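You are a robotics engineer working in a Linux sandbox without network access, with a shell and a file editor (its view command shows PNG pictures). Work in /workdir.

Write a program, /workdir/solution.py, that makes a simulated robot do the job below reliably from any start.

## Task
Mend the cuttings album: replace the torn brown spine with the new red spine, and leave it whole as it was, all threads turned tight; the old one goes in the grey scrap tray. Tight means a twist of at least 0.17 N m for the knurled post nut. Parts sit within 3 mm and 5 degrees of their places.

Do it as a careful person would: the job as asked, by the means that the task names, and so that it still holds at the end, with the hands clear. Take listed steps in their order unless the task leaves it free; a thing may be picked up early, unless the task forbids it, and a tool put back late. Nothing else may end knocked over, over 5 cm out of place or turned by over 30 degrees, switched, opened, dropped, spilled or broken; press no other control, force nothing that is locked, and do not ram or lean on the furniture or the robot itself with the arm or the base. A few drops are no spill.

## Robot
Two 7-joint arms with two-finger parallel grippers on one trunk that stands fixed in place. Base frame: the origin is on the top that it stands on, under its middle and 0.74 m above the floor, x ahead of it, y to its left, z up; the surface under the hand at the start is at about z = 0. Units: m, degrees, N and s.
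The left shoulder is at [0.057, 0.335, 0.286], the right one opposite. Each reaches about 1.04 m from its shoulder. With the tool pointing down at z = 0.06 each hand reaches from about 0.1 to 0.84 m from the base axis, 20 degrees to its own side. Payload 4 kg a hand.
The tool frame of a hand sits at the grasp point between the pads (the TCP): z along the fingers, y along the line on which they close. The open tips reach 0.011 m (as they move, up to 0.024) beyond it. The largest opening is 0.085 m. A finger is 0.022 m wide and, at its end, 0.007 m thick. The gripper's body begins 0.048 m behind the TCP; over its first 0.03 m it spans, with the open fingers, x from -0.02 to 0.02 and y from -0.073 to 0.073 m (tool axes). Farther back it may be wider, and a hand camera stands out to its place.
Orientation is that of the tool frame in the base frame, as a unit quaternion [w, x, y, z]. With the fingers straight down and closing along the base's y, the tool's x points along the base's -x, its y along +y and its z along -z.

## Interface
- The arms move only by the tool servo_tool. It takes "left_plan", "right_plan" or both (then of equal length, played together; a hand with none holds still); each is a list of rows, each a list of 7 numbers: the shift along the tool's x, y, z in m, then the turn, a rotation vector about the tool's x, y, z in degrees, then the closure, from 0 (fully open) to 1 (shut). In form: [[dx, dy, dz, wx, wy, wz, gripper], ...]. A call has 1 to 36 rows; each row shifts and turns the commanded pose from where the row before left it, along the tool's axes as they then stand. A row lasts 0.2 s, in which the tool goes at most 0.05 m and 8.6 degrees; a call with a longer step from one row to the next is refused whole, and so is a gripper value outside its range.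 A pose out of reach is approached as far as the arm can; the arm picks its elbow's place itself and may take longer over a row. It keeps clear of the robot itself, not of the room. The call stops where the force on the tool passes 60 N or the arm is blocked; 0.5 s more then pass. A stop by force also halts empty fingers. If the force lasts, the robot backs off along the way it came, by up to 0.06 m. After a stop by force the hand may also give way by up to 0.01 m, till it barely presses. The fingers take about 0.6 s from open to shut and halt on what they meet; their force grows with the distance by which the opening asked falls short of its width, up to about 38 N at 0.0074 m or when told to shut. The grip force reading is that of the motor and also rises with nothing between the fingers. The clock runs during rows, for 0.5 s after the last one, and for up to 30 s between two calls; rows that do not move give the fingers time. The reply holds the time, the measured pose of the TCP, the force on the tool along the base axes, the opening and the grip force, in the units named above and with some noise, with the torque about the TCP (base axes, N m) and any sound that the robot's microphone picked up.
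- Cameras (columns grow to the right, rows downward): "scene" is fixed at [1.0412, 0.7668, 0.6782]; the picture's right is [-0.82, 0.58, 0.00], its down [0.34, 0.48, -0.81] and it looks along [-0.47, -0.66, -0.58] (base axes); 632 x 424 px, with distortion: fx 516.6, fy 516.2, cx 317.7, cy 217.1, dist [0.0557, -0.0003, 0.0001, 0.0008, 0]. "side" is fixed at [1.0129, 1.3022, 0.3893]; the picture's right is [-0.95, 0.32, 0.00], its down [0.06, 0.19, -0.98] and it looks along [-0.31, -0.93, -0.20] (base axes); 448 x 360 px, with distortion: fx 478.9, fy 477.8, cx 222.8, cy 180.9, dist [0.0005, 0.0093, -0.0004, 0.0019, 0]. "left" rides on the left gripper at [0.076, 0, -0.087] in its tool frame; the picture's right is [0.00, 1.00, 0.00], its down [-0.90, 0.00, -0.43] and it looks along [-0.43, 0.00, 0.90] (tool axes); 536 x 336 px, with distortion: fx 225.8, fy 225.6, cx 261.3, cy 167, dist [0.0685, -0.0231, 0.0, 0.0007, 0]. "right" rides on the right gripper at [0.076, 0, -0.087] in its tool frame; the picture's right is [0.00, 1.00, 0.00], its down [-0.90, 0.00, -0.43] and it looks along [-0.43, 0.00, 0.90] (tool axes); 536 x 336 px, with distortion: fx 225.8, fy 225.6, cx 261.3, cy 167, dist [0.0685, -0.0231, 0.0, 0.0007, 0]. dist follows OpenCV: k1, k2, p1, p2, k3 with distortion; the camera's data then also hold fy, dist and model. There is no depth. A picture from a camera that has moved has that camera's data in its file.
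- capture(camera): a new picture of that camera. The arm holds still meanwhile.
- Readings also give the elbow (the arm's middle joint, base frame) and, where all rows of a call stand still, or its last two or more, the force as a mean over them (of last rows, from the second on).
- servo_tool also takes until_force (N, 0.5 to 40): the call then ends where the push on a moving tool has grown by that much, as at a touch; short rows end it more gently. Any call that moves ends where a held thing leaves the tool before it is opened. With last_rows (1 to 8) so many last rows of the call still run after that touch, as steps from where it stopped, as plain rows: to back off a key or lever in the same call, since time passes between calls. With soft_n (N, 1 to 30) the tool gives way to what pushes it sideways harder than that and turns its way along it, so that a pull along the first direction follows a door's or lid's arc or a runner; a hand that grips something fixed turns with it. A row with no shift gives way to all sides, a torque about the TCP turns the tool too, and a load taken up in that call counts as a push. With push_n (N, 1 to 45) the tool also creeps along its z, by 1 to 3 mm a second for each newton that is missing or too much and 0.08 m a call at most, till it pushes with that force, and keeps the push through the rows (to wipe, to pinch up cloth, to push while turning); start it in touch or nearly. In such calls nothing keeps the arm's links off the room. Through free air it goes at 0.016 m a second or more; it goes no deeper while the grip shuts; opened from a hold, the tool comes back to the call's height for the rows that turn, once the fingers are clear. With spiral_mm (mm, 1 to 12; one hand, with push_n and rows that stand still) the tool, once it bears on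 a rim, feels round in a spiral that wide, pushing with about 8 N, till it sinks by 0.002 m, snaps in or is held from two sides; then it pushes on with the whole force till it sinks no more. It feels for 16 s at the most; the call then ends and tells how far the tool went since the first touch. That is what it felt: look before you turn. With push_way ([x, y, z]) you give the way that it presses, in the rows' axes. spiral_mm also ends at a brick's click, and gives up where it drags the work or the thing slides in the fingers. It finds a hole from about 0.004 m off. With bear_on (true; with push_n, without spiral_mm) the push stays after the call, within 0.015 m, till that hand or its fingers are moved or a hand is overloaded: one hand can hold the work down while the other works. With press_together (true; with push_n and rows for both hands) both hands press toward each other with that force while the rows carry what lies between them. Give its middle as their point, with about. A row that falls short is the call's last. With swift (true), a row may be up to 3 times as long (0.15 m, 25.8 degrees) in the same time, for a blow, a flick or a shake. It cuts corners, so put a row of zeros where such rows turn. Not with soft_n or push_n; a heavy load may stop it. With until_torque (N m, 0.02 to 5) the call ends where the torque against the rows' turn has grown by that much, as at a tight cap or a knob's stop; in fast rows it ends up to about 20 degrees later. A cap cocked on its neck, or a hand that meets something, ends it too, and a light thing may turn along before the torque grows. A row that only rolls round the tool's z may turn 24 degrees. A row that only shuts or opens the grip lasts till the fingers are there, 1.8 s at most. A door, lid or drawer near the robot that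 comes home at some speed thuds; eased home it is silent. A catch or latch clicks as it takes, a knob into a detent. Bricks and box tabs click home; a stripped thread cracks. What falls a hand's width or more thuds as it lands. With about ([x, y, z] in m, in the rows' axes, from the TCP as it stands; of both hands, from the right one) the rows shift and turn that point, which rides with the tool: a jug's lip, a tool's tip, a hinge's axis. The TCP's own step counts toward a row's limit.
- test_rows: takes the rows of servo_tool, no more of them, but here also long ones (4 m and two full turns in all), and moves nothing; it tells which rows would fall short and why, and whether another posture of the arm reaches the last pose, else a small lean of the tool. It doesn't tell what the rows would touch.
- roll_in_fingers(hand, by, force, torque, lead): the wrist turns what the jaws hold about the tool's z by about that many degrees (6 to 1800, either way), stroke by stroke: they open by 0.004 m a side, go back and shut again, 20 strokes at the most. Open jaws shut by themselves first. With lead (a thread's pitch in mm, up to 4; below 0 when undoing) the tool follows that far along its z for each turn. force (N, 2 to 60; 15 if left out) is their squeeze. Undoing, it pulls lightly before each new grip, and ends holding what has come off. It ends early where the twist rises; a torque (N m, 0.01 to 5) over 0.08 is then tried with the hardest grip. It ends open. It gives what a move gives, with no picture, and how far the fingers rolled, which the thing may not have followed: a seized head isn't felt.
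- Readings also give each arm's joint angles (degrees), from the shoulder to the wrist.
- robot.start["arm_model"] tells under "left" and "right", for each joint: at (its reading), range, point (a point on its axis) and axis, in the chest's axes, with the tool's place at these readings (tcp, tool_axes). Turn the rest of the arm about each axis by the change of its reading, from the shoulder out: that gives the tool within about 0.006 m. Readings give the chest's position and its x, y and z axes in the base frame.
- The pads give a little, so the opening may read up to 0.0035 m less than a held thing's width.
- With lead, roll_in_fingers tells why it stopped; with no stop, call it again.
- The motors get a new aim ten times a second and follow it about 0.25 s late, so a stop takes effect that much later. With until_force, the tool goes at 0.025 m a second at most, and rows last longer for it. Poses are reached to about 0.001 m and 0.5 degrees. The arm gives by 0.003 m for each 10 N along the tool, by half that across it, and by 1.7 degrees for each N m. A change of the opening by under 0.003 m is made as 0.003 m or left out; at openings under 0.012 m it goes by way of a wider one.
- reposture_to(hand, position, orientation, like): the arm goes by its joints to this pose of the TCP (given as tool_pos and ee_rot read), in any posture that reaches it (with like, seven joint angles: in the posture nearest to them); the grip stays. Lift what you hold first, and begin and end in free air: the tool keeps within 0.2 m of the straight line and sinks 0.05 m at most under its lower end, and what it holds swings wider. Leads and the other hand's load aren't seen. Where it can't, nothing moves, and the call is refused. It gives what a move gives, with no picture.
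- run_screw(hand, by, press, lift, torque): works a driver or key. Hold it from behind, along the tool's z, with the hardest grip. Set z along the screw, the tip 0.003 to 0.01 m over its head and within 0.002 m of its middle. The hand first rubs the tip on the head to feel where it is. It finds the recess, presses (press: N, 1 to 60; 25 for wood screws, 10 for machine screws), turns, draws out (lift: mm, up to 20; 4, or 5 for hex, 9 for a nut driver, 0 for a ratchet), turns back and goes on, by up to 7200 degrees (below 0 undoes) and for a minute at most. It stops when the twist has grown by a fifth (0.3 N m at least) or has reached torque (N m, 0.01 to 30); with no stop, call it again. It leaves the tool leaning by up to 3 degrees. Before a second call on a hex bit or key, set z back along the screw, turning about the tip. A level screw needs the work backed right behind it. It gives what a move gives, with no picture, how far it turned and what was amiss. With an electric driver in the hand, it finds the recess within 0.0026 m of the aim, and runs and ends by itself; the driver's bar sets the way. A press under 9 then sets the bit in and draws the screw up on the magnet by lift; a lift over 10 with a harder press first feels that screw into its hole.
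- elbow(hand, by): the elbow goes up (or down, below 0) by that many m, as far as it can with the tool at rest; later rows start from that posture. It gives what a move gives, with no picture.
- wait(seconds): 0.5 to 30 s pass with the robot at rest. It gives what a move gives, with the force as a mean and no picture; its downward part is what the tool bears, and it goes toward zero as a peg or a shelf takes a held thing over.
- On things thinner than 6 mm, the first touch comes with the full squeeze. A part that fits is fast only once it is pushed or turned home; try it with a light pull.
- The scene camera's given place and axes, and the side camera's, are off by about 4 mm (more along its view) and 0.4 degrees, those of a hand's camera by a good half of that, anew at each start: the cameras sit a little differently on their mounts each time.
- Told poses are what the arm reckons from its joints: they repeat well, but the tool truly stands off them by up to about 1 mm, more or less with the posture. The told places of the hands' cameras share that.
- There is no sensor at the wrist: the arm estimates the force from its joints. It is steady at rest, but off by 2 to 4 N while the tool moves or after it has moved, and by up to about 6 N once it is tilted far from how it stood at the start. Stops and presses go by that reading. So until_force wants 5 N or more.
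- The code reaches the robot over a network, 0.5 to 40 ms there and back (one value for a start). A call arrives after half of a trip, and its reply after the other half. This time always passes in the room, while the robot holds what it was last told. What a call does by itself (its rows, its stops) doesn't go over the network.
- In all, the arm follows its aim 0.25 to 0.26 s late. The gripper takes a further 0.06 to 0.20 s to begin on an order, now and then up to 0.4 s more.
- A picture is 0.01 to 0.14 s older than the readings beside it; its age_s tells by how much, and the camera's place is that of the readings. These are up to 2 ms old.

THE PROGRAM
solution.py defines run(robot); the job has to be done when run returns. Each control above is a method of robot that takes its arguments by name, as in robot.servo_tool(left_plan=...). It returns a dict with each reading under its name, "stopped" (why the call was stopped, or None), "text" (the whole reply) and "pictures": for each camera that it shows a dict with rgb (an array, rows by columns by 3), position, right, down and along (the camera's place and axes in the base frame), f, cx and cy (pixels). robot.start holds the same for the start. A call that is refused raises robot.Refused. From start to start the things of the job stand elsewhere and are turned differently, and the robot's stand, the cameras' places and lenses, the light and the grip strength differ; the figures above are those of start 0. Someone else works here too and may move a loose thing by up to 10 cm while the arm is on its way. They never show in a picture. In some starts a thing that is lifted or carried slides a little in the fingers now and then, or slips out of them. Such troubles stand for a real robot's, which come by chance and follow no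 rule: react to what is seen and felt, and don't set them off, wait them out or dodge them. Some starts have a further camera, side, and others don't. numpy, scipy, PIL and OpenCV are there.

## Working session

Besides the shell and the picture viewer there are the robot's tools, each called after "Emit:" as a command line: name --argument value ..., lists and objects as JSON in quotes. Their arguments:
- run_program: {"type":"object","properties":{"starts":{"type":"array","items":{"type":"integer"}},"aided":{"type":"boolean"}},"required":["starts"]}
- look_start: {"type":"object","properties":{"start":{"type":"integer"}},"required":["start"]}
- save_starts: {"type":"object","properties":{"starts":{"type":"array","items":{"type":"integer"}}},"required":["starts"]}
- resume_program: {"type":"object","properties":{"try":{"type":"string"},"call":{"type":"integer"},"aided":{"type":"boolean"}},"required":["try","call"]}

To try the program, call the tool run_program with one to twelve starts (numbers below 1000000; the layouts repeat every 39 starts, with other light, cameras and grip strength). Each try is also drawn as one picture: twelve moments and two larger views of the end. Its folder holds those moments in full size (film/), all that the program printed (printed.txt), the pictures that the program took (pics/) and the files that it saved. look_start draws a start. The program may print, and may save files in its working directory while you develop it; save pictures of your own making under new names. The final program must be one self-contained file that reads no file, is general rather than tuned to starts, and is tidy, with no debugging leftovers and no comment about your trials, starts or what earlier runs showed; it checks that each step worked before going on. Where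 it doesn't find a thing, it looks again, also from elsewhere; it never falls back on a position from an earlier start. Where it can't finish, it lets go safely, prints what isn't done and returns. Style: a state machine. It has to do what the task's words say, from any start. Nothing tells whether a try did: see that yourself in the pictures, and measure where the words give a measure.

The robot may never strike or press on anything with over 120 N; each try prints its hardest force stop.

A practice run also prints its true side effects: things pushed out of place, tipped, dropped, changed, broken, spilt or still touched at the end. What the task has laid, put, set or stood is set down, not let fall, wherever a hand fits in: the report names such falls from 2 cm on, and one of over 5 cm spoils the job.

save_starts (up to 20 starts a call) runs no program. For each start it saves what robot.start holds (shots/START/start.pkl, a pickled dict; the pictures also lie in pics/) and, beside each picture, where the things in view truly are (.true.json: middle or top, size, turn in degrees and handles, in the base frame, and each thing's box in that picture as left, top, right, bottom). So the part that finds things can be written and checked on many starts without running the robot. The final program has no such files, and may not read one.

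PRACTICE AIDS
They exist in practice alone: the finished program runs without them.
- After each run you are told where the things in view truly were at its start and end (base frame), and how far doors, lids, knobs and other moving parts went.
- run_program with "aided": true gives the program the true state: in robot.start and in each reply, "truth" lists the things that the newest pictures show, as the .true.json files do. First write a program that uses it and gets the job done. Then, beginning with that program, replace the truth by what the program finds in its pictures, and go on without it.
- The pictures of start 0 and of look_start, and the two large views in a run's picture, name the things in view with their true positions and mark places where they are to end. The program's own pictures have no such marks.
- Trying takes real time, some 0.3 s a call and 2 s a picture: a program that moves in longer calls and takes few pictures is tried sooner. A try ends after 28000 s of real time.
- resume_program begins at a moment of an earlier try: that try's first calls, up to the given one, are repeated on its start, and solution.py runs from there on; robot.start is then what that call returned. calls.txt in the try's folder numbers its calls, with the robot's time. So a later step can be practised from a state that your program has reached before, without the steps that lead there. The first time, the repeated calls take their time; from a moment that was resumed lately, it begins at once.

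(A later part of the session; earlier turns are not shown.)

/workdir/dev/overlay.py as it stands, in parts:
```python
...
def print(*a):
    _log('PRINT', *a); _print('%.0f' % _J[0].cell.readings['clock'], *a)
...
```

```bash
cd /workdir && cat src/d_shape.py; cat dev/drop.py; cat dev/mk.sh; cat dev/overlay.py | head -120
```

```text
# ---------------------------------------------------------------- shapes

POST_X, POST_TOP, COVER_TOP = 0.075, 0.060, 0.032


class Hold(typing.NamedTuple):
    """What the fingers take of a part that lies one way up.

    top is the middle of its top, with z upwards; height is how high the whole part then stands.
    """

    top: np.ndarray
    width: float
    depth: float
    height: float

    def span(self, roll):
        """The opening at which fingers meet the part if they stand so many degrees out of square to it."""
        angle = np.radians(abs(roll))
        return self.width * np.cos(angle) + min(self.height, self.width * np.tan(angle) + 0.0045) * np.sin(angle)

    def grasp(self, flip=0, lean=0, along=0.0, roll=0.0):
        """The tool's pose in the part's frame, the finger tips' lowest corner just short of the full depth."""
        span, depth = self.span(roll), self.depth - 0.001 - np.abs(np.sin(np.radians([lean, roll]))) @ [0.011, 0.006]
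        half = np.copysign(0.5, roll)
        return (self.top @ shift(y=half * self.width) @ spin(X, roll) @ shift(0, -half * span, -depth) @ spin(Z, flip)
                @ shift(along) @ spin(Y, lean) @ shift(z=tip_reach(span)) @ FINGERS_DOWN)

    def roll(self, grasp):
        """How many degrees out of square the fingers stand at a grasp."""
        return abs(slope(inverse(self.top) @ grasp))


class Shape:
    """Points on the edges of a thing, and the boxes that it fills, in its own frame.

    x runs along the spine and y towards the album's fore-edge. The origin of a part is on its top face
    between the holes; that of the album and the tray is on the table. blur is how many pixels an edge may be off.
    """

    def __init__(self, material, length, width, middle=0.0, thickness=0.0, height=None, blur=1):
        self.material, self.length, self.width, self.middle = material, length, width, middle
        self.thickness, self.height, self.blur = thickness, height or thickness, blur
        self.centre = np.array([0, middle, -self.height / 2])
        self.holds = [Hold(shift(y=middle), width, thickness, self.height)]
        self.points, self.tangents, self.outward = (np.zeros((0, 3)) for _ in range(3))
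        self.faces, self.inside, self.kinds, self.boxes = np.zeros((0, 2, 3)), np.zeros(0, "U8"), np.zeros(0, "U8"), []

    def add(self, points, tangents, outward, faces=(0, 0), material=None, kind="side"):
        """Edge points. With two faces an edge counts on the outline only, without them wherever it shows."""
        def each(value):
            return np.broadcast_to(value, np.shape(points))
        self.points = np.r_[self.points, points]
        self.tangents = np.r_[self.tangents, each(tangents)]
        self.outward = np.r_[self.outward, each(outward)]
        self.faces = np.r_[self.faces, np.stack([each(face) for face in faces], 1)]
        self.inside = np.r_[self.inside, [material or self.material] * len(points)]
        self.kinds = np.r_[self.kinds, [kind] * len(points)]
        return self

    def line(self, a, b, outward, spacing=0.003, **options):
        a, b = np.array(a, float), np.array(b, float)
        count = int(np.ceil(np.linalg.norm(b - a) / spacing))
        return self.add(a + np.outer((np.arange(count) + 0.5) / count, b - a), unit(b - a), outward, **options)

    def prism(self, section, length):
        """The outline of a (y, z) section, given counter-clockwise, drawn out along x."""
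        section = np.c_[np.zeros(len(section)), section]
        for before, corner, after in zip(np.roll(section, 1, 0), section, np.roll(section, -1, 0)):
            first, second = unit(np.cross(corner - before, X)), unit(np.cross(after - corner, X))
            if np.cross(first, second)[0] > 0:
                self.line(corner - X * length / 2, corner + X * length / 2, first + second, faces=(first, second))
            for end in (X, -X):
                self.line(corner + end * length / 2, after + end * length / 2, second + end, 0.002,
                          faces=(second, end), kind="across")
        return self

    def slab(self, length, y, z):
        self.boxes.append(((-length / 2, y[0], z[0]), (length / 2, y[1], z[1])))
        return self.prism([(y[0], z[0]), (y[1], z[0]), (y[1], z[1]), (y[0], z[1])], length)

    def ring(self, centre, radius, count, face=None):
        """The rim of a face, or without one the rim of a hole."""
        angles = np.linspace(0, 2 * np.pi, count, endpoint=False)
        radial = np.c_[np.cos(angles), np.sin(angles), np.zeros(count)]
        points, tangents = centre + radius * radial, np.cross(Z, radial)
        if face is None:
            return self.add(points, tangents, -radial, kind="hole")
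        return self.add(points, tangents, radial + face, faces=(radial, face))

    def post_holes(self):
        for x, z in itertools.product((POST_X, -POST_X), (0, -self.thickness)):
            self.ring(np.array([x, 0, z]), 0.0036, 20)
        return self

    def patch(self, x, y, z, material):
        for end, sign in zip((0, 1), (-1, 1)):
            self.line((x[0], y[end], z), (x[1], y[end], z), sign * Y, 0.002, material=material)
            self.line((x[end], y[0], z), (x[end], y[1], z), sign * X, 0.002, material=material, kind="across")
        return self


def flat_part(material, length, width, thickness):
    shape = Shape(material, length, width, 0, thickness).slab(length, (-width / 2, width / 2), (-thickness, 0))
    shape.holds += [Hold(shift(0, side * width / 2, -thickness / 2) @ spin(X, -90 * side), thickness, width / 2, width)
                    for side in (1, -1)]  # on an edge
    return shape.post_holes()


def spine_part(material):
    shape = Shape(material, 0.24, 0.044, -0.002, 0.008, 0.034).post_holes()
    shape.prism([(-0.024, -0.034), (-0.020, -0.034), (-0.020, -0.008), (0.020, -0.008), (0.020, 0), (-0.024, 0)], 0.24)
    shape.boxes = [((-0.12, -0.024, -0.008), (0.12, 0.020, 0)), ((-0.12, -0.024, -0.034), (0.12, -0.020, 0))]
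    shape.holds += [Hold(shift(0, -0.022, -0.034) @ spin(X, 180), 0.004, 0.024, 0.034),  # on its back
                    Hold(shift(0, 0.020, -0.004) @ spin(X, -90), 0.008, 0.024, 0.044),  # on its wall
                    Hold(shift(0, -0.024, -0.017) @ spin(X, 90), 0.034, 0.012, 0.044)]  # with its wall on top
    if material == "red":
        for x, side in itertools.product((0.053, -0.053), (1, -1)):
            shape.line((x + side * 0.0013, -0.021, 0), (x + side * 0.0013, 0.017, 0), -side * X, 0.002, kind="across")
    return shape


def album_block():
    """Two boards with the leaves between them, and the label."""
    shape = Shape("cover", 0.24, 0.13, 0.086).patch((-0.0503, 0.0503), (0.0607, 0.1112), COVER_TOP, "pale")
    for board in ((0.001, 0.003), (0.029, 0.0312)):
        shape.slab(0.2397, (-0.019, 0.1508), board)
    shape.boxes.append(((-0.118, -0.019, 0), (0.118, 0.149, 0.03)))
    return shape


def scrap_tray():
    """It shows as a block, but only its four walls are in the way."""
    shape = Shape("grey", 0.29, 0.095, blur=3).slab(0.287, (-0.046, 0.046), (0.003, 0.03))
    shape.boxes = [((-0.1435, y, 0), (0.1435, y + 0.0035, 0.03)) for y in (-0.046, 0.0425)]
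    shape.boxes += [((x, -0.046, 0), (x + 0.0035, 0.046, 0.03)) for x in (-0.1435, 0.14)]
    return shape


ALBUM, TRAY = album_block(), scrap_tray()
NUT = Shape("brass", 0.025, 0.025, 0, 0.01).ring(-0.0013 * Z, 0.0121, 48, Z).ring(-0.0092 * Z, 0.0121, 48, -Z)
NUT.ring(0, 0.0034, 20).boxes.append(((-0.011, -0.011, -0.01), (0.011, 0.011, 0)))
BAR = flat_part("brass", 0.21, 0.018, 0.008)
STRIP = flat_part("pale", 0.22, 0.026, 0.006)
BROWN_SPINE, RED_SPINE = spine_part("torn"), spine_part("red")


# ================================================================ dev: practise recovery by letting parts go at random
_RNG = [None]; _MODE = [None]; _DROPS = collections.Counter()
def _lifting(self, part, grasp):
    if _RNG[0] is None: _RNG[0] = np.random.default_rng(int(abs(self.album.pose[:3].sum()) * 1e7))
    r = _RNG[0]; _MODE[0] = None
    if sum(_DROPS.values()) < 7 and _DROPS[part] < 2 and r.random() < (0.6 if part.shape.height > 0.02 else 0.42):
        _MODE[0] = r.choice(['hoist', 'carry', 'end'], p=[.1, .78, .12])
_wrap(Hands, 'lift', before=_lifting)
_play = Arm.play
def _dropping(self, poses, **o):
    r, m = _RNG[0], _MODE[0]
    if self.load and m and len(poses) > 2:
        way = poses[-1][:3, 3] - self.pose[:3, 3]; k = None
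        if m == 'hoist' and o and way[2] > 0: k = r.integers(len(poses) // 2, len(poses))
        if m == 'carry' and not o and np.hypot(*way[:2]) > 0.015 and r.random() < 0.6: k = r.integers(1, len(poses))
        if m != 'hoist' and o and way[2] < 0 and self.load.shape is not NUT: k = 1
        if k is not None:
            _MODE[0] = None; part, asked = self.load, self.asked; _DROPS[part] += 1
            _play(self, list(poses[:k]), **o)
            _log('  DROP', part.name, m, 'in album frame', _ps(inverse(_J[0].eyes.album.pose) @ part.pose))
            self.load = None; self.asked = self.opening + 0.007; _play(self, [self.pose]); _play(self, [self.pose])
            self.asked = asked; self.load = part; _play(self, [self.pose])
            return _play(self, list(poses[k:]), **o)
    return _play(self, poses, **o)
Arm.play = _dropping
#!/bin/sh
cd /workdir; cat src/*.py dev/overlay.py $1 > solution.py; python3 -m py_compile solution.py && cp -r src bak/src_$(date +%d_%H%M%S); wc -l solution.py


# ================================================================ dev overlay
import pickle, time, traceback
_LOG = open('log.txt', 'w'); _REC = []; _J = [None]; _N = [0]
def _ps(P):
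    e = Rotation.from_matrix(P[:3, :3]).as_euler('ZYX', degrees=True); return '%.1f %.1f %.1f y%.1f p%.1f r%.1f' % (*(P[:3, 3] * 1e3), *e)
def _log(*a):
    t = _J[0].cell.readings['clock'] if _J[0] else 0
    _LOG.write('%6.1f #%d ' % (t, _N[0]) + ' '.join(str(x) for x in a) + '\n'); _LOG.flush()
def _wrap(cls, name, before=None, after=None):
    f = getattr(cls, name)
    def g(self, *a, **k):
        if before: before(self, *a, **k)
        r = f(self, *a, **k)
        if after: after(r, self, *a, **k)
        return r
    setattr(cls, name, g)
_MOV = open('moves.txt', 'w'); _AIM = [None]
def _aimed(self, poses, **o): _AIM[0] = poses[-1]
_wrap(Arm, 'play', before=_aimed)
def _called(r, self, name, **k):
    _N[0] += 1
    if name != 'capture':
        a = self.arms['right' in (k.get('hand') or '') or 'right_plan' in k]
        _MOV.write('%d %.1f %s %s n%d | %s | e %s | J %s el %s F %s w%.1f %s\n' % (_N[0], r['clock'], name[:5], a.side[0], len(k.get(a.side + '_plan', [])), _ps(a.pose @ FINGERS_DOWN), _ps(inverse(_AIM[0]) @ a.pose) if name == 'servo_tool' else '', np.round(a.reading('joint angles')).astype(int), np.round(a.reading('elbow'), 2), a.reading('contact_force'), a.opening * 1e3, [l for l in r['text'].split('\n') if not l.startswith(('left_', 'right_', 'chest', 'clock')) or 'short' in l])); _MOV.flush()
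    if name == 'roll_in_fingers' or r.get('stopped'):
        s = k.get('hand') or ('left' if 'left_plan' in k else 'right')
        _log('  ', name[:5], s[0], r.get('fingers rolled', ''), (r.get('stopped') or '')[:70], 'z%.1f w%.1f' % (r[s + '_tool_pos'][2] * 1e3, r[s + '_grip_width'] * 1e3), 'F', r[s + '_contact_force'], 'J3,7 %.0f %.0f' % (r[s + '_joint angles'][2], r[s + '_joint angles'][6]))
    for l in r.get('text', '').split('\n'):
        if 'sound' in l.lower() or 'heard' in l.lower(): _log('   SOUND', l[:120])
    if r.get('truth') and name == 'capture': _REC.append(('truth', _N[0], r['truth']))
_wrap(Cell, 'call', after=_called)
def _looked(v, self):
    v.n = _N[0]; _REC.append(('view', v.n, dict(side=self.side, told=v.told.copy(), mount=v.mount.copy(), tool=self.pose, opening=self.opening, focal=v.focal, centre=v.centre, dist=v.dist)))
_wrap(Arm, 'look', after=_looked)
_NAMES = {id(globals()[k]): k for k in ('ALBUM', 'TRAY', 'NUT', 'BAR', 'STRIP', 'BROWN_SPINE', 'RED_SPINE')}
def _fitted(r, self, thing, views, guess, spread, slide=0.0, reach=12):
    _REC.append(('fit', _N[0], dict(shape=_NAMES[id(thing.shape)], views=[getattr(v, 'n', None) for v in views], mount=views[0].mount.copy(), guess=guess, spread=thing.spread(*spread), slide=slide, reach=reach, others=[(_NAMES[id(o.shape)], guess @ o.local if o.carrier is thing else o.pose) for o in self.others(thing)], pose=r[0], score=r[1])))
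    _log('   fit%d' % (len(_REC) - 1), thing.name.split()[0 if 'spine' in thing.name else -1], thing.where, '%.2f' % r[1], 'd', _ps(inverse(guess) @ r[0]))
_wrap(Eyes, 'fit', after=_fitted)
_wrap(Eyes, 'identify', after=lambda r, s, t, v, p: _log('  identify', t.name, r, t.where, _ps(t.pose), 'cpu%.0f' % time.process_time()))
_wrap(Eyes, 'track_held', after=lambda r, s, p, v: _log('  held', p.name, r, _ps(FINGERS_DOWN @ p.local), 'w%.1f' % (s.arm.opening * 1e3)))
_wrap(Eyes, 'calibrate', after=lambda r, s, a: _log('  calibrated', a.side, _ps(a.mount), '| album', _ps(s.album.pose)))
_wrap(Hands, 'plan', after=lambda r, s, p, g, t: _log('  plan', p.name, r[0].side, r[1]))
_wrap(Hands, 'lower', after=lambda r, s, place, slack: _log('  lowered', r, _ps(inverse(place) @ s.arm.load.pose)))
_wrap(Hands, 'release', before=lambda s, pose, c, w, *a: _log('  release', s.arm.load.name, w))
_wrap(Hands, 'stand_up', before=lambda s: _log('  TURN_OVER', _ps(s.source)))
_wrap(Hands, 'take_standing', after=lambda r, s, p: _log('  turned', s.arm.side))
_wrap(Hands, 'approach', after=lambda r, s, p, *a: _log('  around', p.name, _ps(inverse(p.pose) @ s.arm.pose @ inverse(r))))
def _dump():
    pickle.dump(_REC, open('rec.pkl', 'wb'))
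for _s in State:
    if _s is not State.DONE: _wrap(Job, _s.name.lower(), before=lambda s, _s=_s: (_log(_s.name), _dump()))
_print = print
def print(*a):
    _log('PRINT', *a); _print('%.0f' % _J[0].cell.readings['clock'], *a)
def run(robot):
    _J[0] = job = Job(robot)
    try: job.run()
    except Exception: _log(traceback.format_exc()); _print(traceback.format_exc()[-600:])
    _log('END'); _dump()
```

```bash
cd /workdir && ls runs | tail -30; grep -a -v '   fit' runs/052_start2051/log.txt | sed -n '/FIT_STRIP/,$p' | cut -c1-170 | head -120
```

```text
046_start2012
046_start2013
046_start2014
046_start2015
046_start2016
046_start2017
046_start2018
046_start2019
046_start2020
046_start2021
046_start2022
046_start2023
047_start2020
047_start2023
048_start2023
049_start2023
050_start2023
051_start2020
052_start2029
052_start2033
052_start2037
052_start2042
052_start2047
052_start2051
052_start2055
052_start2059
052_start2061
052_start2062
052_start2098
052_start2101
 897.7 #405 FIT_STRIP
 897.7 #405   plan packing strip right (0, 0, 0, 0)
 907.9 #415   around packing strip 0.0 0.9 -0.7 y-0.1 p0.0 r0.3
 915.0 #419   held packing strip True 0.3 -0.2 -18.4 y-0.1 p0.4 r-0.2 w26.0
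 916.7 #421    servo r  stopped in row 1 (right hand): the held thing left the tool; the comma z90.4 w18.0 F [0.0, 1.4, 0.7] J3,7 19 -108
 916.7 #421 PRINT Trouble while putting the packing strip back: the packing strip slipped out of the fingers.
 916.7 #421 RECOVER
 916.7 #421   release packing strip lost
 929.2 #433   identify album True loose 685.6 -107.2 0.0 y83.2 p0.0 r0.0 cpu46
 940.0 #443   identify packing strip True loose 736.2 -111.8 6.0 y83.4 p0.0 r0.0 cpu47
 951.4 #453   identify packing strip True loose 735.9 -111.7 5.5 y83.4 p0.0 r0.0 cpu48
 951.4 #453 FIT_STRIP
 951.4 #453   plan packing strip right (0, 0, 0, 0)
 965.1 #462    servo r  stopped in row 11 (right hand): the force on the tool changed by as mu z56.7 w37.2 F [-1.0, -0.1, 1.4] J3,7 15 -111
 966.4 #463   plan packing strip right (0, 0, -0.04, 0)
 970.2 #466    servo r  stopped in row 11 (right hand): the force on the tool changed by as mu z56.5 w37.2 F [0.5, 1.4, 2.5] J3,7 15 -107
 971.5 #467   plan packing strip right (0, -6, 0.04, 0)
 975.6 #470    servo r  stopped in row 11 (right hand): the force on the tool changed by as mu z57.0 w37.2 F [0.3, 1.1, 2.1] J3,7 12 -111
 977.1 #471   plan packing strip right (0, 0, -0.06, 0)
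 981.1 #474    servo r  stopped in row 11 (right hand): the force on the tool changed by as mu z57.0 w37.2 F [0.2, 1.6, 1.6] J3,7 15 -105
 982.4 #475   plan packing strip right (0, -6, 0, 0)
 999.4 #486    servo r  stopped in row 2 (right hand): the force on the tool changed by as muc z29.7 w0.0 F [-0.4, 2.9, 2.1] J3,7 14 -111
1004.1 #488    SOUND heard: thud, thud
1006.4 #490   plan packing strip right (0, -6, -0.02, 0)
1019.6 #502   identify packing strip False loose 756.0 -113.7 6.4 y83.5 p0.6 r-0.3 cpu54
1051.5 #526   identify packing strip True loose 314.3 194.8 14.9 y160.0 p-1.4 r88.5 cpu59
1064.2 #534   identify packing strip False loose 314.3 194.8 14.9 y160.0 p-1.4 r88.5 cpu64
1078.1 #542   identify packing strip False loose 314.3 194.8 14.9 y160.0 p-1.4 r88.5 cpu69
1102.0 #557   identify packing strip True loose 195.7 -282.3 24.5 y80.5 p-6.3 r82.4 cpu73
1123.4 #571   identify packing strip False loose 195.7 -282.3 24.5 y80.5 p-6.3 r82.4 cpu76
1149.1 #587   identify packing strip False loose 195.7 -282.3 24.5 y80.5 p-6.3 r82.4 cpu81
1160.5 #594   identify packing strip True loose 146.2 120.0 16.8 y72.4 p2.1 r-82.2 cpu85
1172.6 #602   identify packing strip False loose 146.2 120.0 16.8 y72.4 p2.1 r-82.2 cpu88
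1172.6 #602 PRINT Trouble while putting the packing strip back: the packing strip is nowhere to be seen.
1172.6 #602 RECOVER
1189.5 #615   identify album False loose 685.6 -107.2 0.0 y83.2 p0.0 r0.0 cpu92
1218.8 #638   identify album False loose 685.6 -107.2 0.0 y83.2 p0.0 r0.0 cpu96
1235.1 #648   identify album False loose 685.6 -107.2 0.0 y83.2 p0.0 r0.0 cpu100
1247.2 #656   identify album False loose 685.6 -107.2 0.0 y83.2 p0.0 r0.0 cpu104
1258.0 #663   identify album False loose 685.6 -107.2 0.0 y83.2 p0.0 r0.0 cpu108
1258.0 #663 PRINT Trouble while clearing the hand after trouble: the album is nowhere to be seen.
1258.0 #663 RECOVER
1271.1 #672   identify album False lost 685.6 -107.2 0.0 y83.2 p0.0 r0.0 cpu112
1300.7 #696   identify album False lost 685.6 -107.2 0.0 y83.2 p0.0 r0.0 cpu116
1317.3 #707   identify album False lost 685.6 -107.2 0.0 y83.2 p0.0 r0.0 cpu120
1328.1 #714   identify album False lost 685.6 -107.2 0.0 y83.2 p0.0 r0.0 cpu124
1339.4 #722   identify album False lost 685.6 -107.2 0.0 y83.2 p0.0 r0.0 cpu127
1339.4 #722 PRINT Trouble while clearing the hand after trouble: the album is nowhere to be seen.
1339.4 #722 RECOVER
1351.6 #731   identify album False lost 685.6 -107.2 0.0 y83.2 p0.0 r0.0 cpu131
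1381.3 #754   identify album False lost 685.6 -107.2 0.0 y83.2 p0.0 r0.0 cpu135
1397.7 #764   identify album False lost 685.6 -107.2 0.0 y83.2 p0.0 r0.0 cpu139
1409.3 #772   identify album False lost 685.6 -107.2 0.0 y83.2 p0.0 r0.0 cpu142
1419.3 #779   identify album False lost 685.6 -107.2 0.0 y83.2 p0.0 r0.0 cpu145
1419.3 #779 PRINT Trouble while clearing the hand after trouble: the album is nowhere to be seen.
1419.3 #779 RECOVER
1431.3 #788   identify album False lost 685.6 -107.2 0.0 y83.2 p0.0 r0.0 cpu149
1459.8 #812   identify album False lost 685.6 -107.2 0.0 y83.2 p0.0 r0.0 cpu153
1477.4 #823   identify album False lost 685.6 -107.2 0.0 y83.2 p0.0 r0.0 cpu156
1487.9 #830   identify album False lost 685.6 -107.2 0.0 y83.2 p0.0 r0.0 cpu160
1498.3 #837   identify album False lost 685.6 -107.2 0.0 y83.2 p0.0 r0.0 cpu164
1498.3 #837 PRINT Trouble while clearing the hand after trouble: the album is nowhere to be seen.
1498.3 #837 RECOVER
1511.1 #846   identify album False lost 685.6 -107.2 0.0 y83.2 p0.0 r0.0 cpu167
1539.4 #870   identify album False lost 685.6 -107.2 0.0 y83.2 p0.0 r0.0 cpu171
1555.5 #880   identify album False lost 685.6 -107.2 0.0 y83.2 p0.0 r0.0 cpu175
1567.2 #888   identify album False lost 685.6 -107.2 0.0 y83.2 p0.0 r0.0 cpu179
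1577.8 #895   identify album False lost 685.6 -107.2 0.0 y83.2 p0.0 r0.0 cpu183
1577.8 #895 PRINT Trouble while clearing the hand after trouble: the album is nowhere to be seen.
1577.8 #895 RECOVER
1590.5 #904   identify album False lost 685.6 -107.2 0.0 y83.2 p0.0 r0.0 cpu187
1618.6 #927   identify album False lost 685.6 -107.2 0.0 y83.2 p0.0 r0.0 cpu191
1634.5 #937   identify album False lost 685.6 -107.2 0.0 y83.2 p0.0 r0.0 cpu195
1645.2 #944   identify album False lost 685.6 -107.2 0.0 y83.2 p0.0 r0.0 cpu199
1654.9 #950   identify album False lost 685.6 -107.2 0.0 y83.2 p0.0 r0.0 cpu203
1654.9 #950 PRINT Trouble while clearing the hand after trouble: the album is nowhere to be seen.
1654.9 #950 RECOVER
1668.0 #959   identify album False lost 685.6 -107.2 0.0 y83.2 p0.0 r0.0 cpu207
1700.0 #986   identify album False lost 685.6 -107.2 0.0 y83.2 p0.0 r0.0 cpu211
1716.7 #997   identify album False lost 685.6 -107.2 0.0 y83.2 p0.0 r0.0 cpu215
1727.2 #1004   identify album False lost 685.6 -107.2 0.0 y83.2 p0.0 r0.0 cpu219
1738.4 #1012   identify album False lost 685.6 -107.2 0.0 y83.2 p0.0 r0.0 cpu222
1738.4 #1012 PRINT Trouble while clearing the hand after trouble: the album is nowhere to be seen.
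1738.4 #1012 GIVE_UP
1738.4 #1012 PRINT Not done: putting the packing strip back; putting the clamp bar back; turning the post nuts tight; checking the finished album.
1746.8 #1016 END
```

```bash
cd /workdir && cat dev/mkresume.py; cat dev/resume.py; ls shots | head -50; cat shots/12/pics/*scene.true.json 2>/dev/null | head -60
```

```text
"""usage: mkresume.py RUN CALL STATE side 'python lines setting part states'  -> dev/resume.py"""
exec(open('/workdir/dev/rr.py').read())
name,call,state,side,extra=sys.argv[1:6]; call=int(call)
R=Run(name); st=start(0)
mounts={s:[d['mount'] for c,d in R.v.items() if d['side']==s][-1].tolist() for s in('left','right')}
alb=[d['pose'] for k,c,d in R.rec if k=='fit' and d['shape']=='ALBUM' and c<=call and d['score']>.6][-1]
model=json.loads(json.dumps(st['arm_model'],default=lambda a:a.tolist()))
open('/workdir/dev/resume.py','w').write(f'''

# ================================================================ dev: go on from a moment of an earlier try
def run(robot):
    start = dict(robot.start); start.setdefault("arm_model", {model!r})
    start["pictures"] = {{s: robot.capture(camera=s)["pictures"][s] for s in ("left", "right")}}
    for k in ("chest position", "chest axes"): start.setdefault(k, {dict((k,np.array(st[k]).tolist()) for k in("chest position","chest axes"))!r}[k])
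    class Proxy:
        def __getattr__(s, k): return start if k == "start" else getattr(robot, k)
    _J[0] = job = Job(Proxy()); e = job.eyes
    for a in job.cell.arms:
        a.mount = np.array({mounts!r}[a.side]); a.wood = np.array({dict((k,v.tolist()) for k,v in R.wood.items())!r}[a.side]); a.asked = min(a.opening, FULL_OPENING)
        if a.side == {side!r}: e.arm = a
    e.album.put(at_height(np.array({alb.tolist()!r}), 0), None, "loose"); e.work_area = e.album.pose[:2, 3]
    def parked(*ps):
        for p in ps: p.put(e.album.pose @ p.park, e.album, "park")
    def seated(*ps):
        for p in ps: p.put(e.album.pose @ p.seat, e.album, "seat")
    {extra}
    job.failed = State.{state}; job.survey = lambda: State.RECOVER
    try: job.run()
    except Exception: _log(traceback.format_exc()); _print(traceback.format_exc()[-600:])
    _log('END'); _dump()
''')


# ================================================================ dev: go on from a moment of an earlier try
def run(robot):
    start = dict(robot.start); start.setdefault("arm_model", {'left': {'at': [-30.99, 27.71, -62.28, 87.24, 24.69, 80.01, 147.1], 'range': [[-175.0, 175.0], [-126.0, 126.0], [-175.0, 175.0], [2.0, 145.0], [-175.0, 175.0], [-117.0, 117.0], [-175.0, 175.0]], 'point': [[0.06, 0.33, -0.1283], [0.0572, 0.3346, 0.0], [0.1378, 0.3904, 0.1863], [0.2189, 0.4357, 0.3752], [0.3886, 0.3192, 0.3416], [0.4761, 0.2624, 0.3233], [0.476, 0.2622, 0.1558]], 'axis': [[0.0, 0.0, -1.0], [-0.5149, 0.8572, 0.0], [0.3986, 0.2394, 0.8853], [0.4322, 0.8023, -0.4116], [0.8271, -0.5346, -0.1735], [0.5428, 0.8399, -0.0002], [-0.0001, -0.0002, -1.0]], 'slides': [False, False, False, False, False, False, False], 'tcp': [0.476, 0.2622, 0.0137], 'tool_axes': [[-1.0, -0.0005, 0.0001], [-0.0005, 1.0, -0.0002], [-0.0001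, -0.0002, -1.0]]}, 'right': {'at': [-0.48, 20.88, -38.45, 87.81, 13.23, 75.88, 140.61], 'range': [[-175.0, 175.0], [-126.0, 126.0], [-175.0, 175.0], [2.0, 145.0], [-175.0, 175.0], [-117.0, 117.0], [-175.0, 175.0]], 'point': [[0.06, -0.33, -0.1283], [0.06, -0.3354, 0.0], [0.1349, -0.3424, 0.1966], [0.2062, -0.338, 0.3946], [0.3589, -0.2048, 0.3453], [0.4382, -0.1395, 0.3196], [0.4382, -0.1393, 0.1521]], 'axis': [[0.0, 0.0, 1.0], [0.0084, 1.0, 0.0], [-0.3564, 0.003, -0.9343], [-0.5744, 0.788, 0.2216], [-0.75, -0.6151, 0.2431], [-0.6342, 0.7732, -0.0003], [-0.0008, -0.0003, 1.0]], 'slides': [False, False, False, False, False, False, False], 'tcp': [0.4383, -0.1392, 0.0101], 'tool_axes': [[-1.0, 0.0005, -0.0008], [0.0005, 1.0, 0.0003], [0.0008, 0.0003, -1.0]]}})
    start["pictures"] = {s: robot.capture(camera=s)["pictures"][s] for s in ("left", "right")}
    for k in ("chest position", "chest axes"): start.setdefault(k, {'chest position': [-0.0001, -0.0001, 0.2858], 'chest axes': [[1.0, 0.0004, 0.0], [-0.0004, 1.0, 0.0], [0.0, 0.0, 1.0]]}[k])
    class Proxy:
        def __getattr__(s, k): return start if k == "start" else getattr(robot, k)
    _J[0] = job = Job(Proxy()); e = job.eyes
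    for a in job.cell.arms:
        a.mount = np.array({'left': [[0.9999992319599773, 3.905290564156474e-05, -0.0012387712969437247, -0.0018811578482464061], [-4.522843741441068e-05, 0.9999875709401599, -0.0049855711395006075, -0.001495239332082609], [0.001238561199141866, 0.004985623338072512, 0.9999868046759851, 0.0001818260027167482], [0.0, 0.0, 0.0, 1.0]], 'right': [[0.999999056704818, 0.0010938357790181241, -0.0008307302586039144, 0.0028292326117198975], [-0.0010926805286563602, 0.9999984372133515, 0.0013898273695000176, -0.0006057680599883475], [0.0008322492032531904, -0.001388918335704405, 0.9999986891327011, -0.0011646477811966488], [0.0, 0.0, 0.0, 1.0]]}[a.side]); a.wood = np.array({'left': [0.245159854888916, 0.4016375350952148, 5.06097412109375], 'right': [0.2529575729370117, 0.3825948047637939, 5.103489875793457]}[a.side]); a.asked = min(a.opening, FULL_OPENING)
        if a.side == 'left': e.arm = a
    e.album.put(at_height(np.array([[-0.461199927459314, -0.8872962452932639, 0.0, 0.6300851212127508], [0.8872962452932631, -0.4611999274593137, 0.0, -0.044764906633654025], [0.0, 0.0, 1.0, -0.0001569071812403635], [0.0, 0.0, 0.0, 1.0]]), 0), None, "loose"); e.work_area = e.album.pose[:2, 3]
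    def parked(*ps):
        for p in ps: p.put(e.album.pose @ p.park, e.album, "park")
    def seated(*ps):
        for p in ps: p.put(e.album.pose @ p.seat, e.album, "seat")
    parked(*e.nuts, e.bar, e.strip); e.old.put(shift(.53,-.42,.018) @ spin(Z, 93), None, "tray"); e.tray.put(shift(.519,-.421) @ spin(Z, 92), None, "loose"); e.new.put(shift(.576,.262,.041) @ spin(Z, 96), None, "lost"); job.fit_strip = lambda: State.DONE
    job.failed = State.FIT_SPINE; job.survey = lambda: State.RECOVER
    try: job.run()
    except Exception: _log(traceback.format_exc()); _print(traceback.format_exc()[-600:])
    _log('END'); _dump()
0
1
10
1000
1001
1002
1003
1004
1005
1006
1007
1008
1009
1010
1011
1012
1013
1014
1015
1016
1017
1018
1019
1020
1021
1022
1023
1024
1025
1026
1027
1028
1029
1030
1031
1032
1033
1034
1035
1036
1037
1038
1039
1040
1041
1042
1043
1044
1045
1046
{"time_s": 0.0, "things": [{"name": "green album block", "centre": [0.561, 0.122, 0.03], "size": [0.24, 0.17, 0.06], "yaw": 64.0, "tilt": 0, "foot_top_z": [0.0, 0.06], "box": [293, 224, 357, 291]}, {"name": "new red spine", "centre": [0.481, 0.432, 0.026], "size": [0.24, 0.044, 0.034], "yaw": 106.0, "tilt": 0, "foot_top_z": [0.009, 0.043], "box": [371, 268, 454, 313]}, {"name": "packing strip", "centre": [0.62, 0.093, 0.043], "size": [0.22, 0.026, 0.006], "yaw": 64.0, "tilt": 0, "foot_top_z": [0.04, 0.046], "box": [283, 233, 313, 279]}, {"name": "brass clamp bar", "centre": [0.62, 0.093, 0.05], "size": [0.21, 0.018, 0.008], "yaw": 64.0, "tilt": 0, "foot_top_z": [0.046, 0.054], "box": [285, 230, 311, 277]}, {"name": "knurled post nut", "centre": [0.587, 0.025, 0.059], "size": [0.025, 0.025, 0.01], "yaw": 64.0, "tilt": 0, "foot_top_z": [0.054, 0.064], "box": [286, 232, 294, 239]}, {"name": "knurled post nut", "centre":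 [0.653, 0.16, 0.059], "size": [0.025, 0.025, 0.01], "yaw": 64.0, "tilt": 0, "foot_top_z": [0.054, 0.064], "box": [301, 262, 310, 270]}, {"name": "torn brown spine", "centre": [0.622, 0.092, 0.023], "size": [0.24, 0.044, 0.034], "yaw": 64.0, "tilt": 0, "foot_top_z": [0.006, 0.04], "box": [279, 230, 316, 290]}, {"name": "grey scrap tray", "top": [0.526, -0.209, 0.004], "size": [0.28, 0.086], "yaw": 86.0}, {"name": "grey scrap tray", "centre": [0.526, -0.209, 0.015], "size": [0.29, 0.095, 0.03], "yaw": 86.0, "tilt": 0, "foot_top_z": [0.0, 0.03], "box": [223, 180, 293, 234]}, {"name": "spine rest", "centre": [0.479, 0.431, 0.018], "size": [0.22, 0.07, 0.035], "yaw": 106.0, "tilt": 0, "foot_top_z": [0.0, 0.035], "box": [372, 286, 445, 316]}, {"name": "small yellow t-shirt", "centre": [0.302, -0.403, 0.043], "corners": [[0.204, -0.336, 0.014], [0.249, -0.475, 0.016], [0.399, -0.469, 0.017], [0.366, -0.328, 0.021]], "top_z": 0.133, "own_corners": [[0.364, -0.415, 0.007], [0.285, -0.428, 0.007], [0.278, -0.335, 0.026], [0.357, -0.46, 0.006]], "lies_open": 0.15, "neck": [0.211, -0.349, 0.006], "box": [244, 132, 290, 162]}, {"name": "small linen hamper", "centre": [0.305, -0.402, 0.045], "size": [0.165, 0.215, 0.09], "yaw": 90.0, "tilt": 0, "foot_top_z": [0.0, 0.09], "box": [233, 127, 300, 181]}, {"name": "album leaflet", "centre": [0.249, 0.089, 0.133], "size": [0.42, 0.193, 0.265], "yaw": 81.0, "tilt": 0, "foot_top_z": [0.0, 0.265], "box": [315, 116, 436, 254]}, {"name": "red patch lead", "centre": [0.394, 0.599, 0.003], "corners": [[0.315, 0.617, 0.007], [0.315, 0.583, 0.007], [0.459, 0.582, 0.002], [0.461, 0.612, 0.002]], "top_z": 0.007, "box": [457, 291, 496, 325]}]}
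```

```bash
cd /workdir && cat > tmp/t6.py <<'E'
import json,glob,numpy as np
for s in range(39):
    T={}
    for f in glob.glob(f'shots/{s}/pics/*.true.json'):
        for t in json.load(open(f))['things']:
            if 'centre' in t: T[t['name']]=t
    def r(n):
        t=T.get(n); 
        return '%5.2f %5.2f r%.2f'%(*t['centre'][:2],np.hypot(*t['centre'][:2])) if t else '-'*17
    tall=[(n[:14],t['centre'][:2],t['foot_top_z'][1]) for n,t in T.items() if t['foot_top_z'][1]>0.1 and n!='album leaflet']
    L=T.get('album leaflet')
    print(s,'A',r('green album block'),'R',r('new red spine'),'T',r('grey scrap tray'),'L',r('album leaflet'),L and L['yaw'],tall)
E
python tmp/t6.py
```

```text
Traceback (most recent call last):
  File "/workdir/tmp/t6.py", line 10, in <module>
    tall=[(n[:14],t['centre'][:2],t['foot_top_z'][1]) for n,t in T.items() if t['foot_top_z'][1]>0.1 and n!='album leaflet']
                                                                              ~^^^^^^^^^^^^^^
KeyError: 'foot_top_z'
```

```bash
cd /workdir && sed -i "s/if 'centre' in t:/if 'centre' in t and 'foot_top_z' in t:/" tmp/t6.py && python tmp/t6.py
```

```text
0 A  0.57  0.11 r0.58 R  0.59  0.43 r0.73 T  0.55 -0.22 r0.59 L  0.21  0.01 r0.21 86.0 []
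1 A  0.54  0.01 r0.54 R  0.52  0.34 r0.62 T  0.50 -0.32 r0.59 L  0.21  0.03 r0.22 87.0 []
2 A  0.53  0.12 r0.54 R  0.59  0.47 r0.76 T  0.51 -0.21 r0.55 L  0.24  0.23 r0.33 84.0 []
3 A  0.59 -0.08 r0.59 R  0.41  0.24 r0.48 T  0.55 -0.43 r0.70 L  0.24 -0.02 r0.24 103.0 []
4 A  0.49  0.10 r0.50 R  0.56  0.44 r0.72 T  0.49 -0.25 r0.55 L  0.24  0.06 r0.24 81.0 []
5 A  0.47  0.18 r0.50 R  0.54  0.52 r0.75 T  0.54 -0.13 r0.55 L  0.22  0.04 r0.22 90.0 []
6 A  0.43  0.12 r0.45 R  0.52  0.42 r0.67 T  0.54 -0.22 r0.58 L  0.20  0.03 r0.20 98.0 []
7 A  0.47  0.05 r0.47 R  0.56  0.34 r0.66 T  0.54 -0.28 r0.61 L  0.19  0.01 r0.19 91.0 []
8 A  0.57  0.01 r0.57 R  0.52  0.31 r0.60 T  0.55 -0.29 r0.62 L  0.20  0.06 r0.21 97.0 []
9 A  0.50  0.12 r0.51 R  0.57  0.48 r0.75 T  0.51 -0.23 r0.56 L  0.20 -0.01 r0.20 97.0 []
10 A  0.47  0.13 r0.49 R  0.52  0.45 r0.68 T  0.52 -0.19 r0.56 L  0.22  0.03 r0.22 88.0 []
11 A  0.62  0.04 r0.62 R  0.57  0.32 r0.65 T  0.54 -0.28 r0.61 L  0.20 -0.02 r0.20 79.0 []
12 A  0.56  0.12 r0.57 R  0.48  0.43 r0.65 T  0.53 -0.21 r0.57 L  0.25  0.09 r0.26 81.0 []
13 A  0.59  0.02 r0.59 R  0.51  0.39 r0.64 T  0.54 -0.29 r0.61 L  0.22 -0.01 r0.22 74.0 []
14 A  0.50 -0.09 r0.50 R  0.56  0.26 r0.62 T  0.50 -0.42 r0.65 L  0.19  0.01 r0.19 99.0 []
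15 A  0.44  0.01 r0.44 R  0.57  0.32 r0.65 T  0.54 -0.33 r0.63 L  0.17  0.05 r0.18 94.0 []
16 A  0.55  0.10 r0.56 R  0.58  0.42 r0.71 T  0.55 -0.23 r0.59 L  0.23  0.01 r0.23 89.0 []
17 A  0.53  0.01 r0.53 R  0.61  0.40 r0.73 T  0.53 -0.31 r0.62 L  0.22 -0.04 r0.22 108.0 []
18 A  0.60 -0.10 r0.61 R  0.58  0.20 r0.61 T  0.52 -0.39 r0.65 L  0.20  0.02 r0.20 86.0 []
19 A  0.43  0.18 r0.46 R  0.42  0.49 r0.65 T  0.51 -0.15 r0.53 L  0.19  0.03 r0.19 85.0 []
20 A  0.55  0.01 r0.55 R  0.50  0.30 r0.59 T  0.56 -0.33 r0.65 L  0.18  0.00 r0.18 82.0 []
21 A  0.55  0.01 r0.55 R  0.51  0.34 r0.61 T  0.51 -0.30 r0.60 L  0.24 -0.03 r0.25 107.0 []
22 A  0.32  0.12 r0.34 R -0.05  0.22 r0.23 T  0.68  0.18 r0.70 L  0.41 -0.17 r0.44 -165.0 []
23 A  0.62 -0.10 r0.63 R  0.48  0.25 r0.54 T  0.51 -0.43 r0.66 L  0.26 -0.01 r0.26 71.0 []
24 A  0.58  0.11 r0.59 R  0.47  0.45 r0.65 T  0.53 -0.21 r0.57 L  0.25  0.03 r0.25 74.0 []
25 A  0.32  0.14 r0.35 R  0.01  0.14 r0.14 T  0.69  0.19 r0.72 L  0.43 -0.17 r0.46 168.0 []
26 A  0.59  0.13 r0.61 R  0.55  0.49 r0.74 T  0.54 -0.18 r0.57 L  0.26  0.15 r0.30 93.0 []
27 A  0.52  0.12 r0.53 R  0.50  0.44 r0.67 T  0.56 -0.22 r0.60 L  0.25  0.09 r0.27 88.0 []
28 A  0.60  0.11 r0.61 R  0.48  0.42 r0.64 T  0.51 -0.19 r0.54 L  0.21 -0.02 r0.21 102.0 []
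29 A  0.46  0.02 r0.46 R  0.54  0.31 r0.62 T  0.44 -0.34 r0.56 L  0.19  0.05 r0.20 91.0 []
30 A  0.59 -0.07 r0.60 R  0.57  0.23 r0.61 T  0.52 -0.38 r0.64 L  0.26 -0.02 r0.26 72.0 []
31 A  0.57 -0.07 r0.58 R  0.56  0.26 r0.62 T  0.52 -0.42 r0.67 L  0.22 -0.04 r0.22 102.0 []
32 A  0.61  0.04 r0.61 R  0.51  0.31 r0.59 T  0.50 -0.30 r0.58 L  0.19 -0.03 r0.20 100.0 []
33 A  0.50  0.02 r0.50 R  0.53  0.41 r0.67 T  0.51 -0.32 r0.60 L  0.18 -0.04 r0.19 94.0 []
34 A  0.57  0.04 r0.57 R  0.61  0.34 r0.70 T  0.55 -0.31 r0.63 L  0.24  0.00 r0.24 71.0 []
35 A  0.44  0.01 r0.44 R  0.53  0.38 r0.65 T  0.49 -0.33 r0.59 L  0.19  0.05 r0.19 95.0 []
36 A  0.55 -0.00 r0.55 R  0.43  0.35 r0.56 T  0.50 -0.33 r0.60 L  0.18 -0.03 r0.18 87.0 []
37 A  0.60  0.00 r0.60 R  0.52  0.29 r0.60 T  0.56 -0.32 r0.64 L  0.23 -0.02 r0.23 81.0 []
38 A  0.56 -0.05 r0.56 R  0.51  0.26 r0.57 T  0.49 -0.35 r0.60 L  0.24 -0.04 r0.24 73.0 []
```

```bash
cd /workdir && awk '/#526|#557|#594/' runs/052_start2051/log.txt | grep -a fit | awk '{print $2,$6}' | sort -k1,1 -k2,2nr | awk '{c[$1]++; if(c[$1]<4) print}'; for f in runs/*/log.txt; do n=$(grep -a -c 'identify .* False' $f); [ "$n" -gt 0 ] && echo $f $n $(grep -a 'identify .* False' $f | awk '{print $4}' | sort | uniq -c | tr '\n' ' '); done | tail -40
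```

```text
#526 0.63
#526 0.63
#526 0.51
#557 0.90
#557 0.80
#557 0.80
#594 0.61
#594 0.59
#594 0.57
runs/014_start4/log.txt 11 2 album 9 post
runs/015_start48/log.txt 28 28 album
runs/015_start64/log.txt 10 10 album
runs/015_start69/log.txt 10 10 album
runs/017_start59/log.txt 30 30 red
runs/017_start60/log.txt 1 1 brown
runs/017_start68/log.txt 30 30 red
runs/017_start72/log.txt 20 20 brown
runs/017_start73/log.txt 4 4 post
runs/018_start62/log.txt 30 30 brown
runs/018_start66/log.txt 20 20 red
runs/018_start68/log.txt 30 30 brown
runs/019_start62/log.txt 5 5 red
runs/021_start132/log.txt 3 3 post
runs/021_start135/log.txt 9 9 scrap
runs/029_start192/log.txt 6 6 packing
runs/041_start231/log.txt 48 48 red
runs/052_start2051/log.txt 41 35 album 6 packing
runs/052_start2062/log.txt 56 56 post
```

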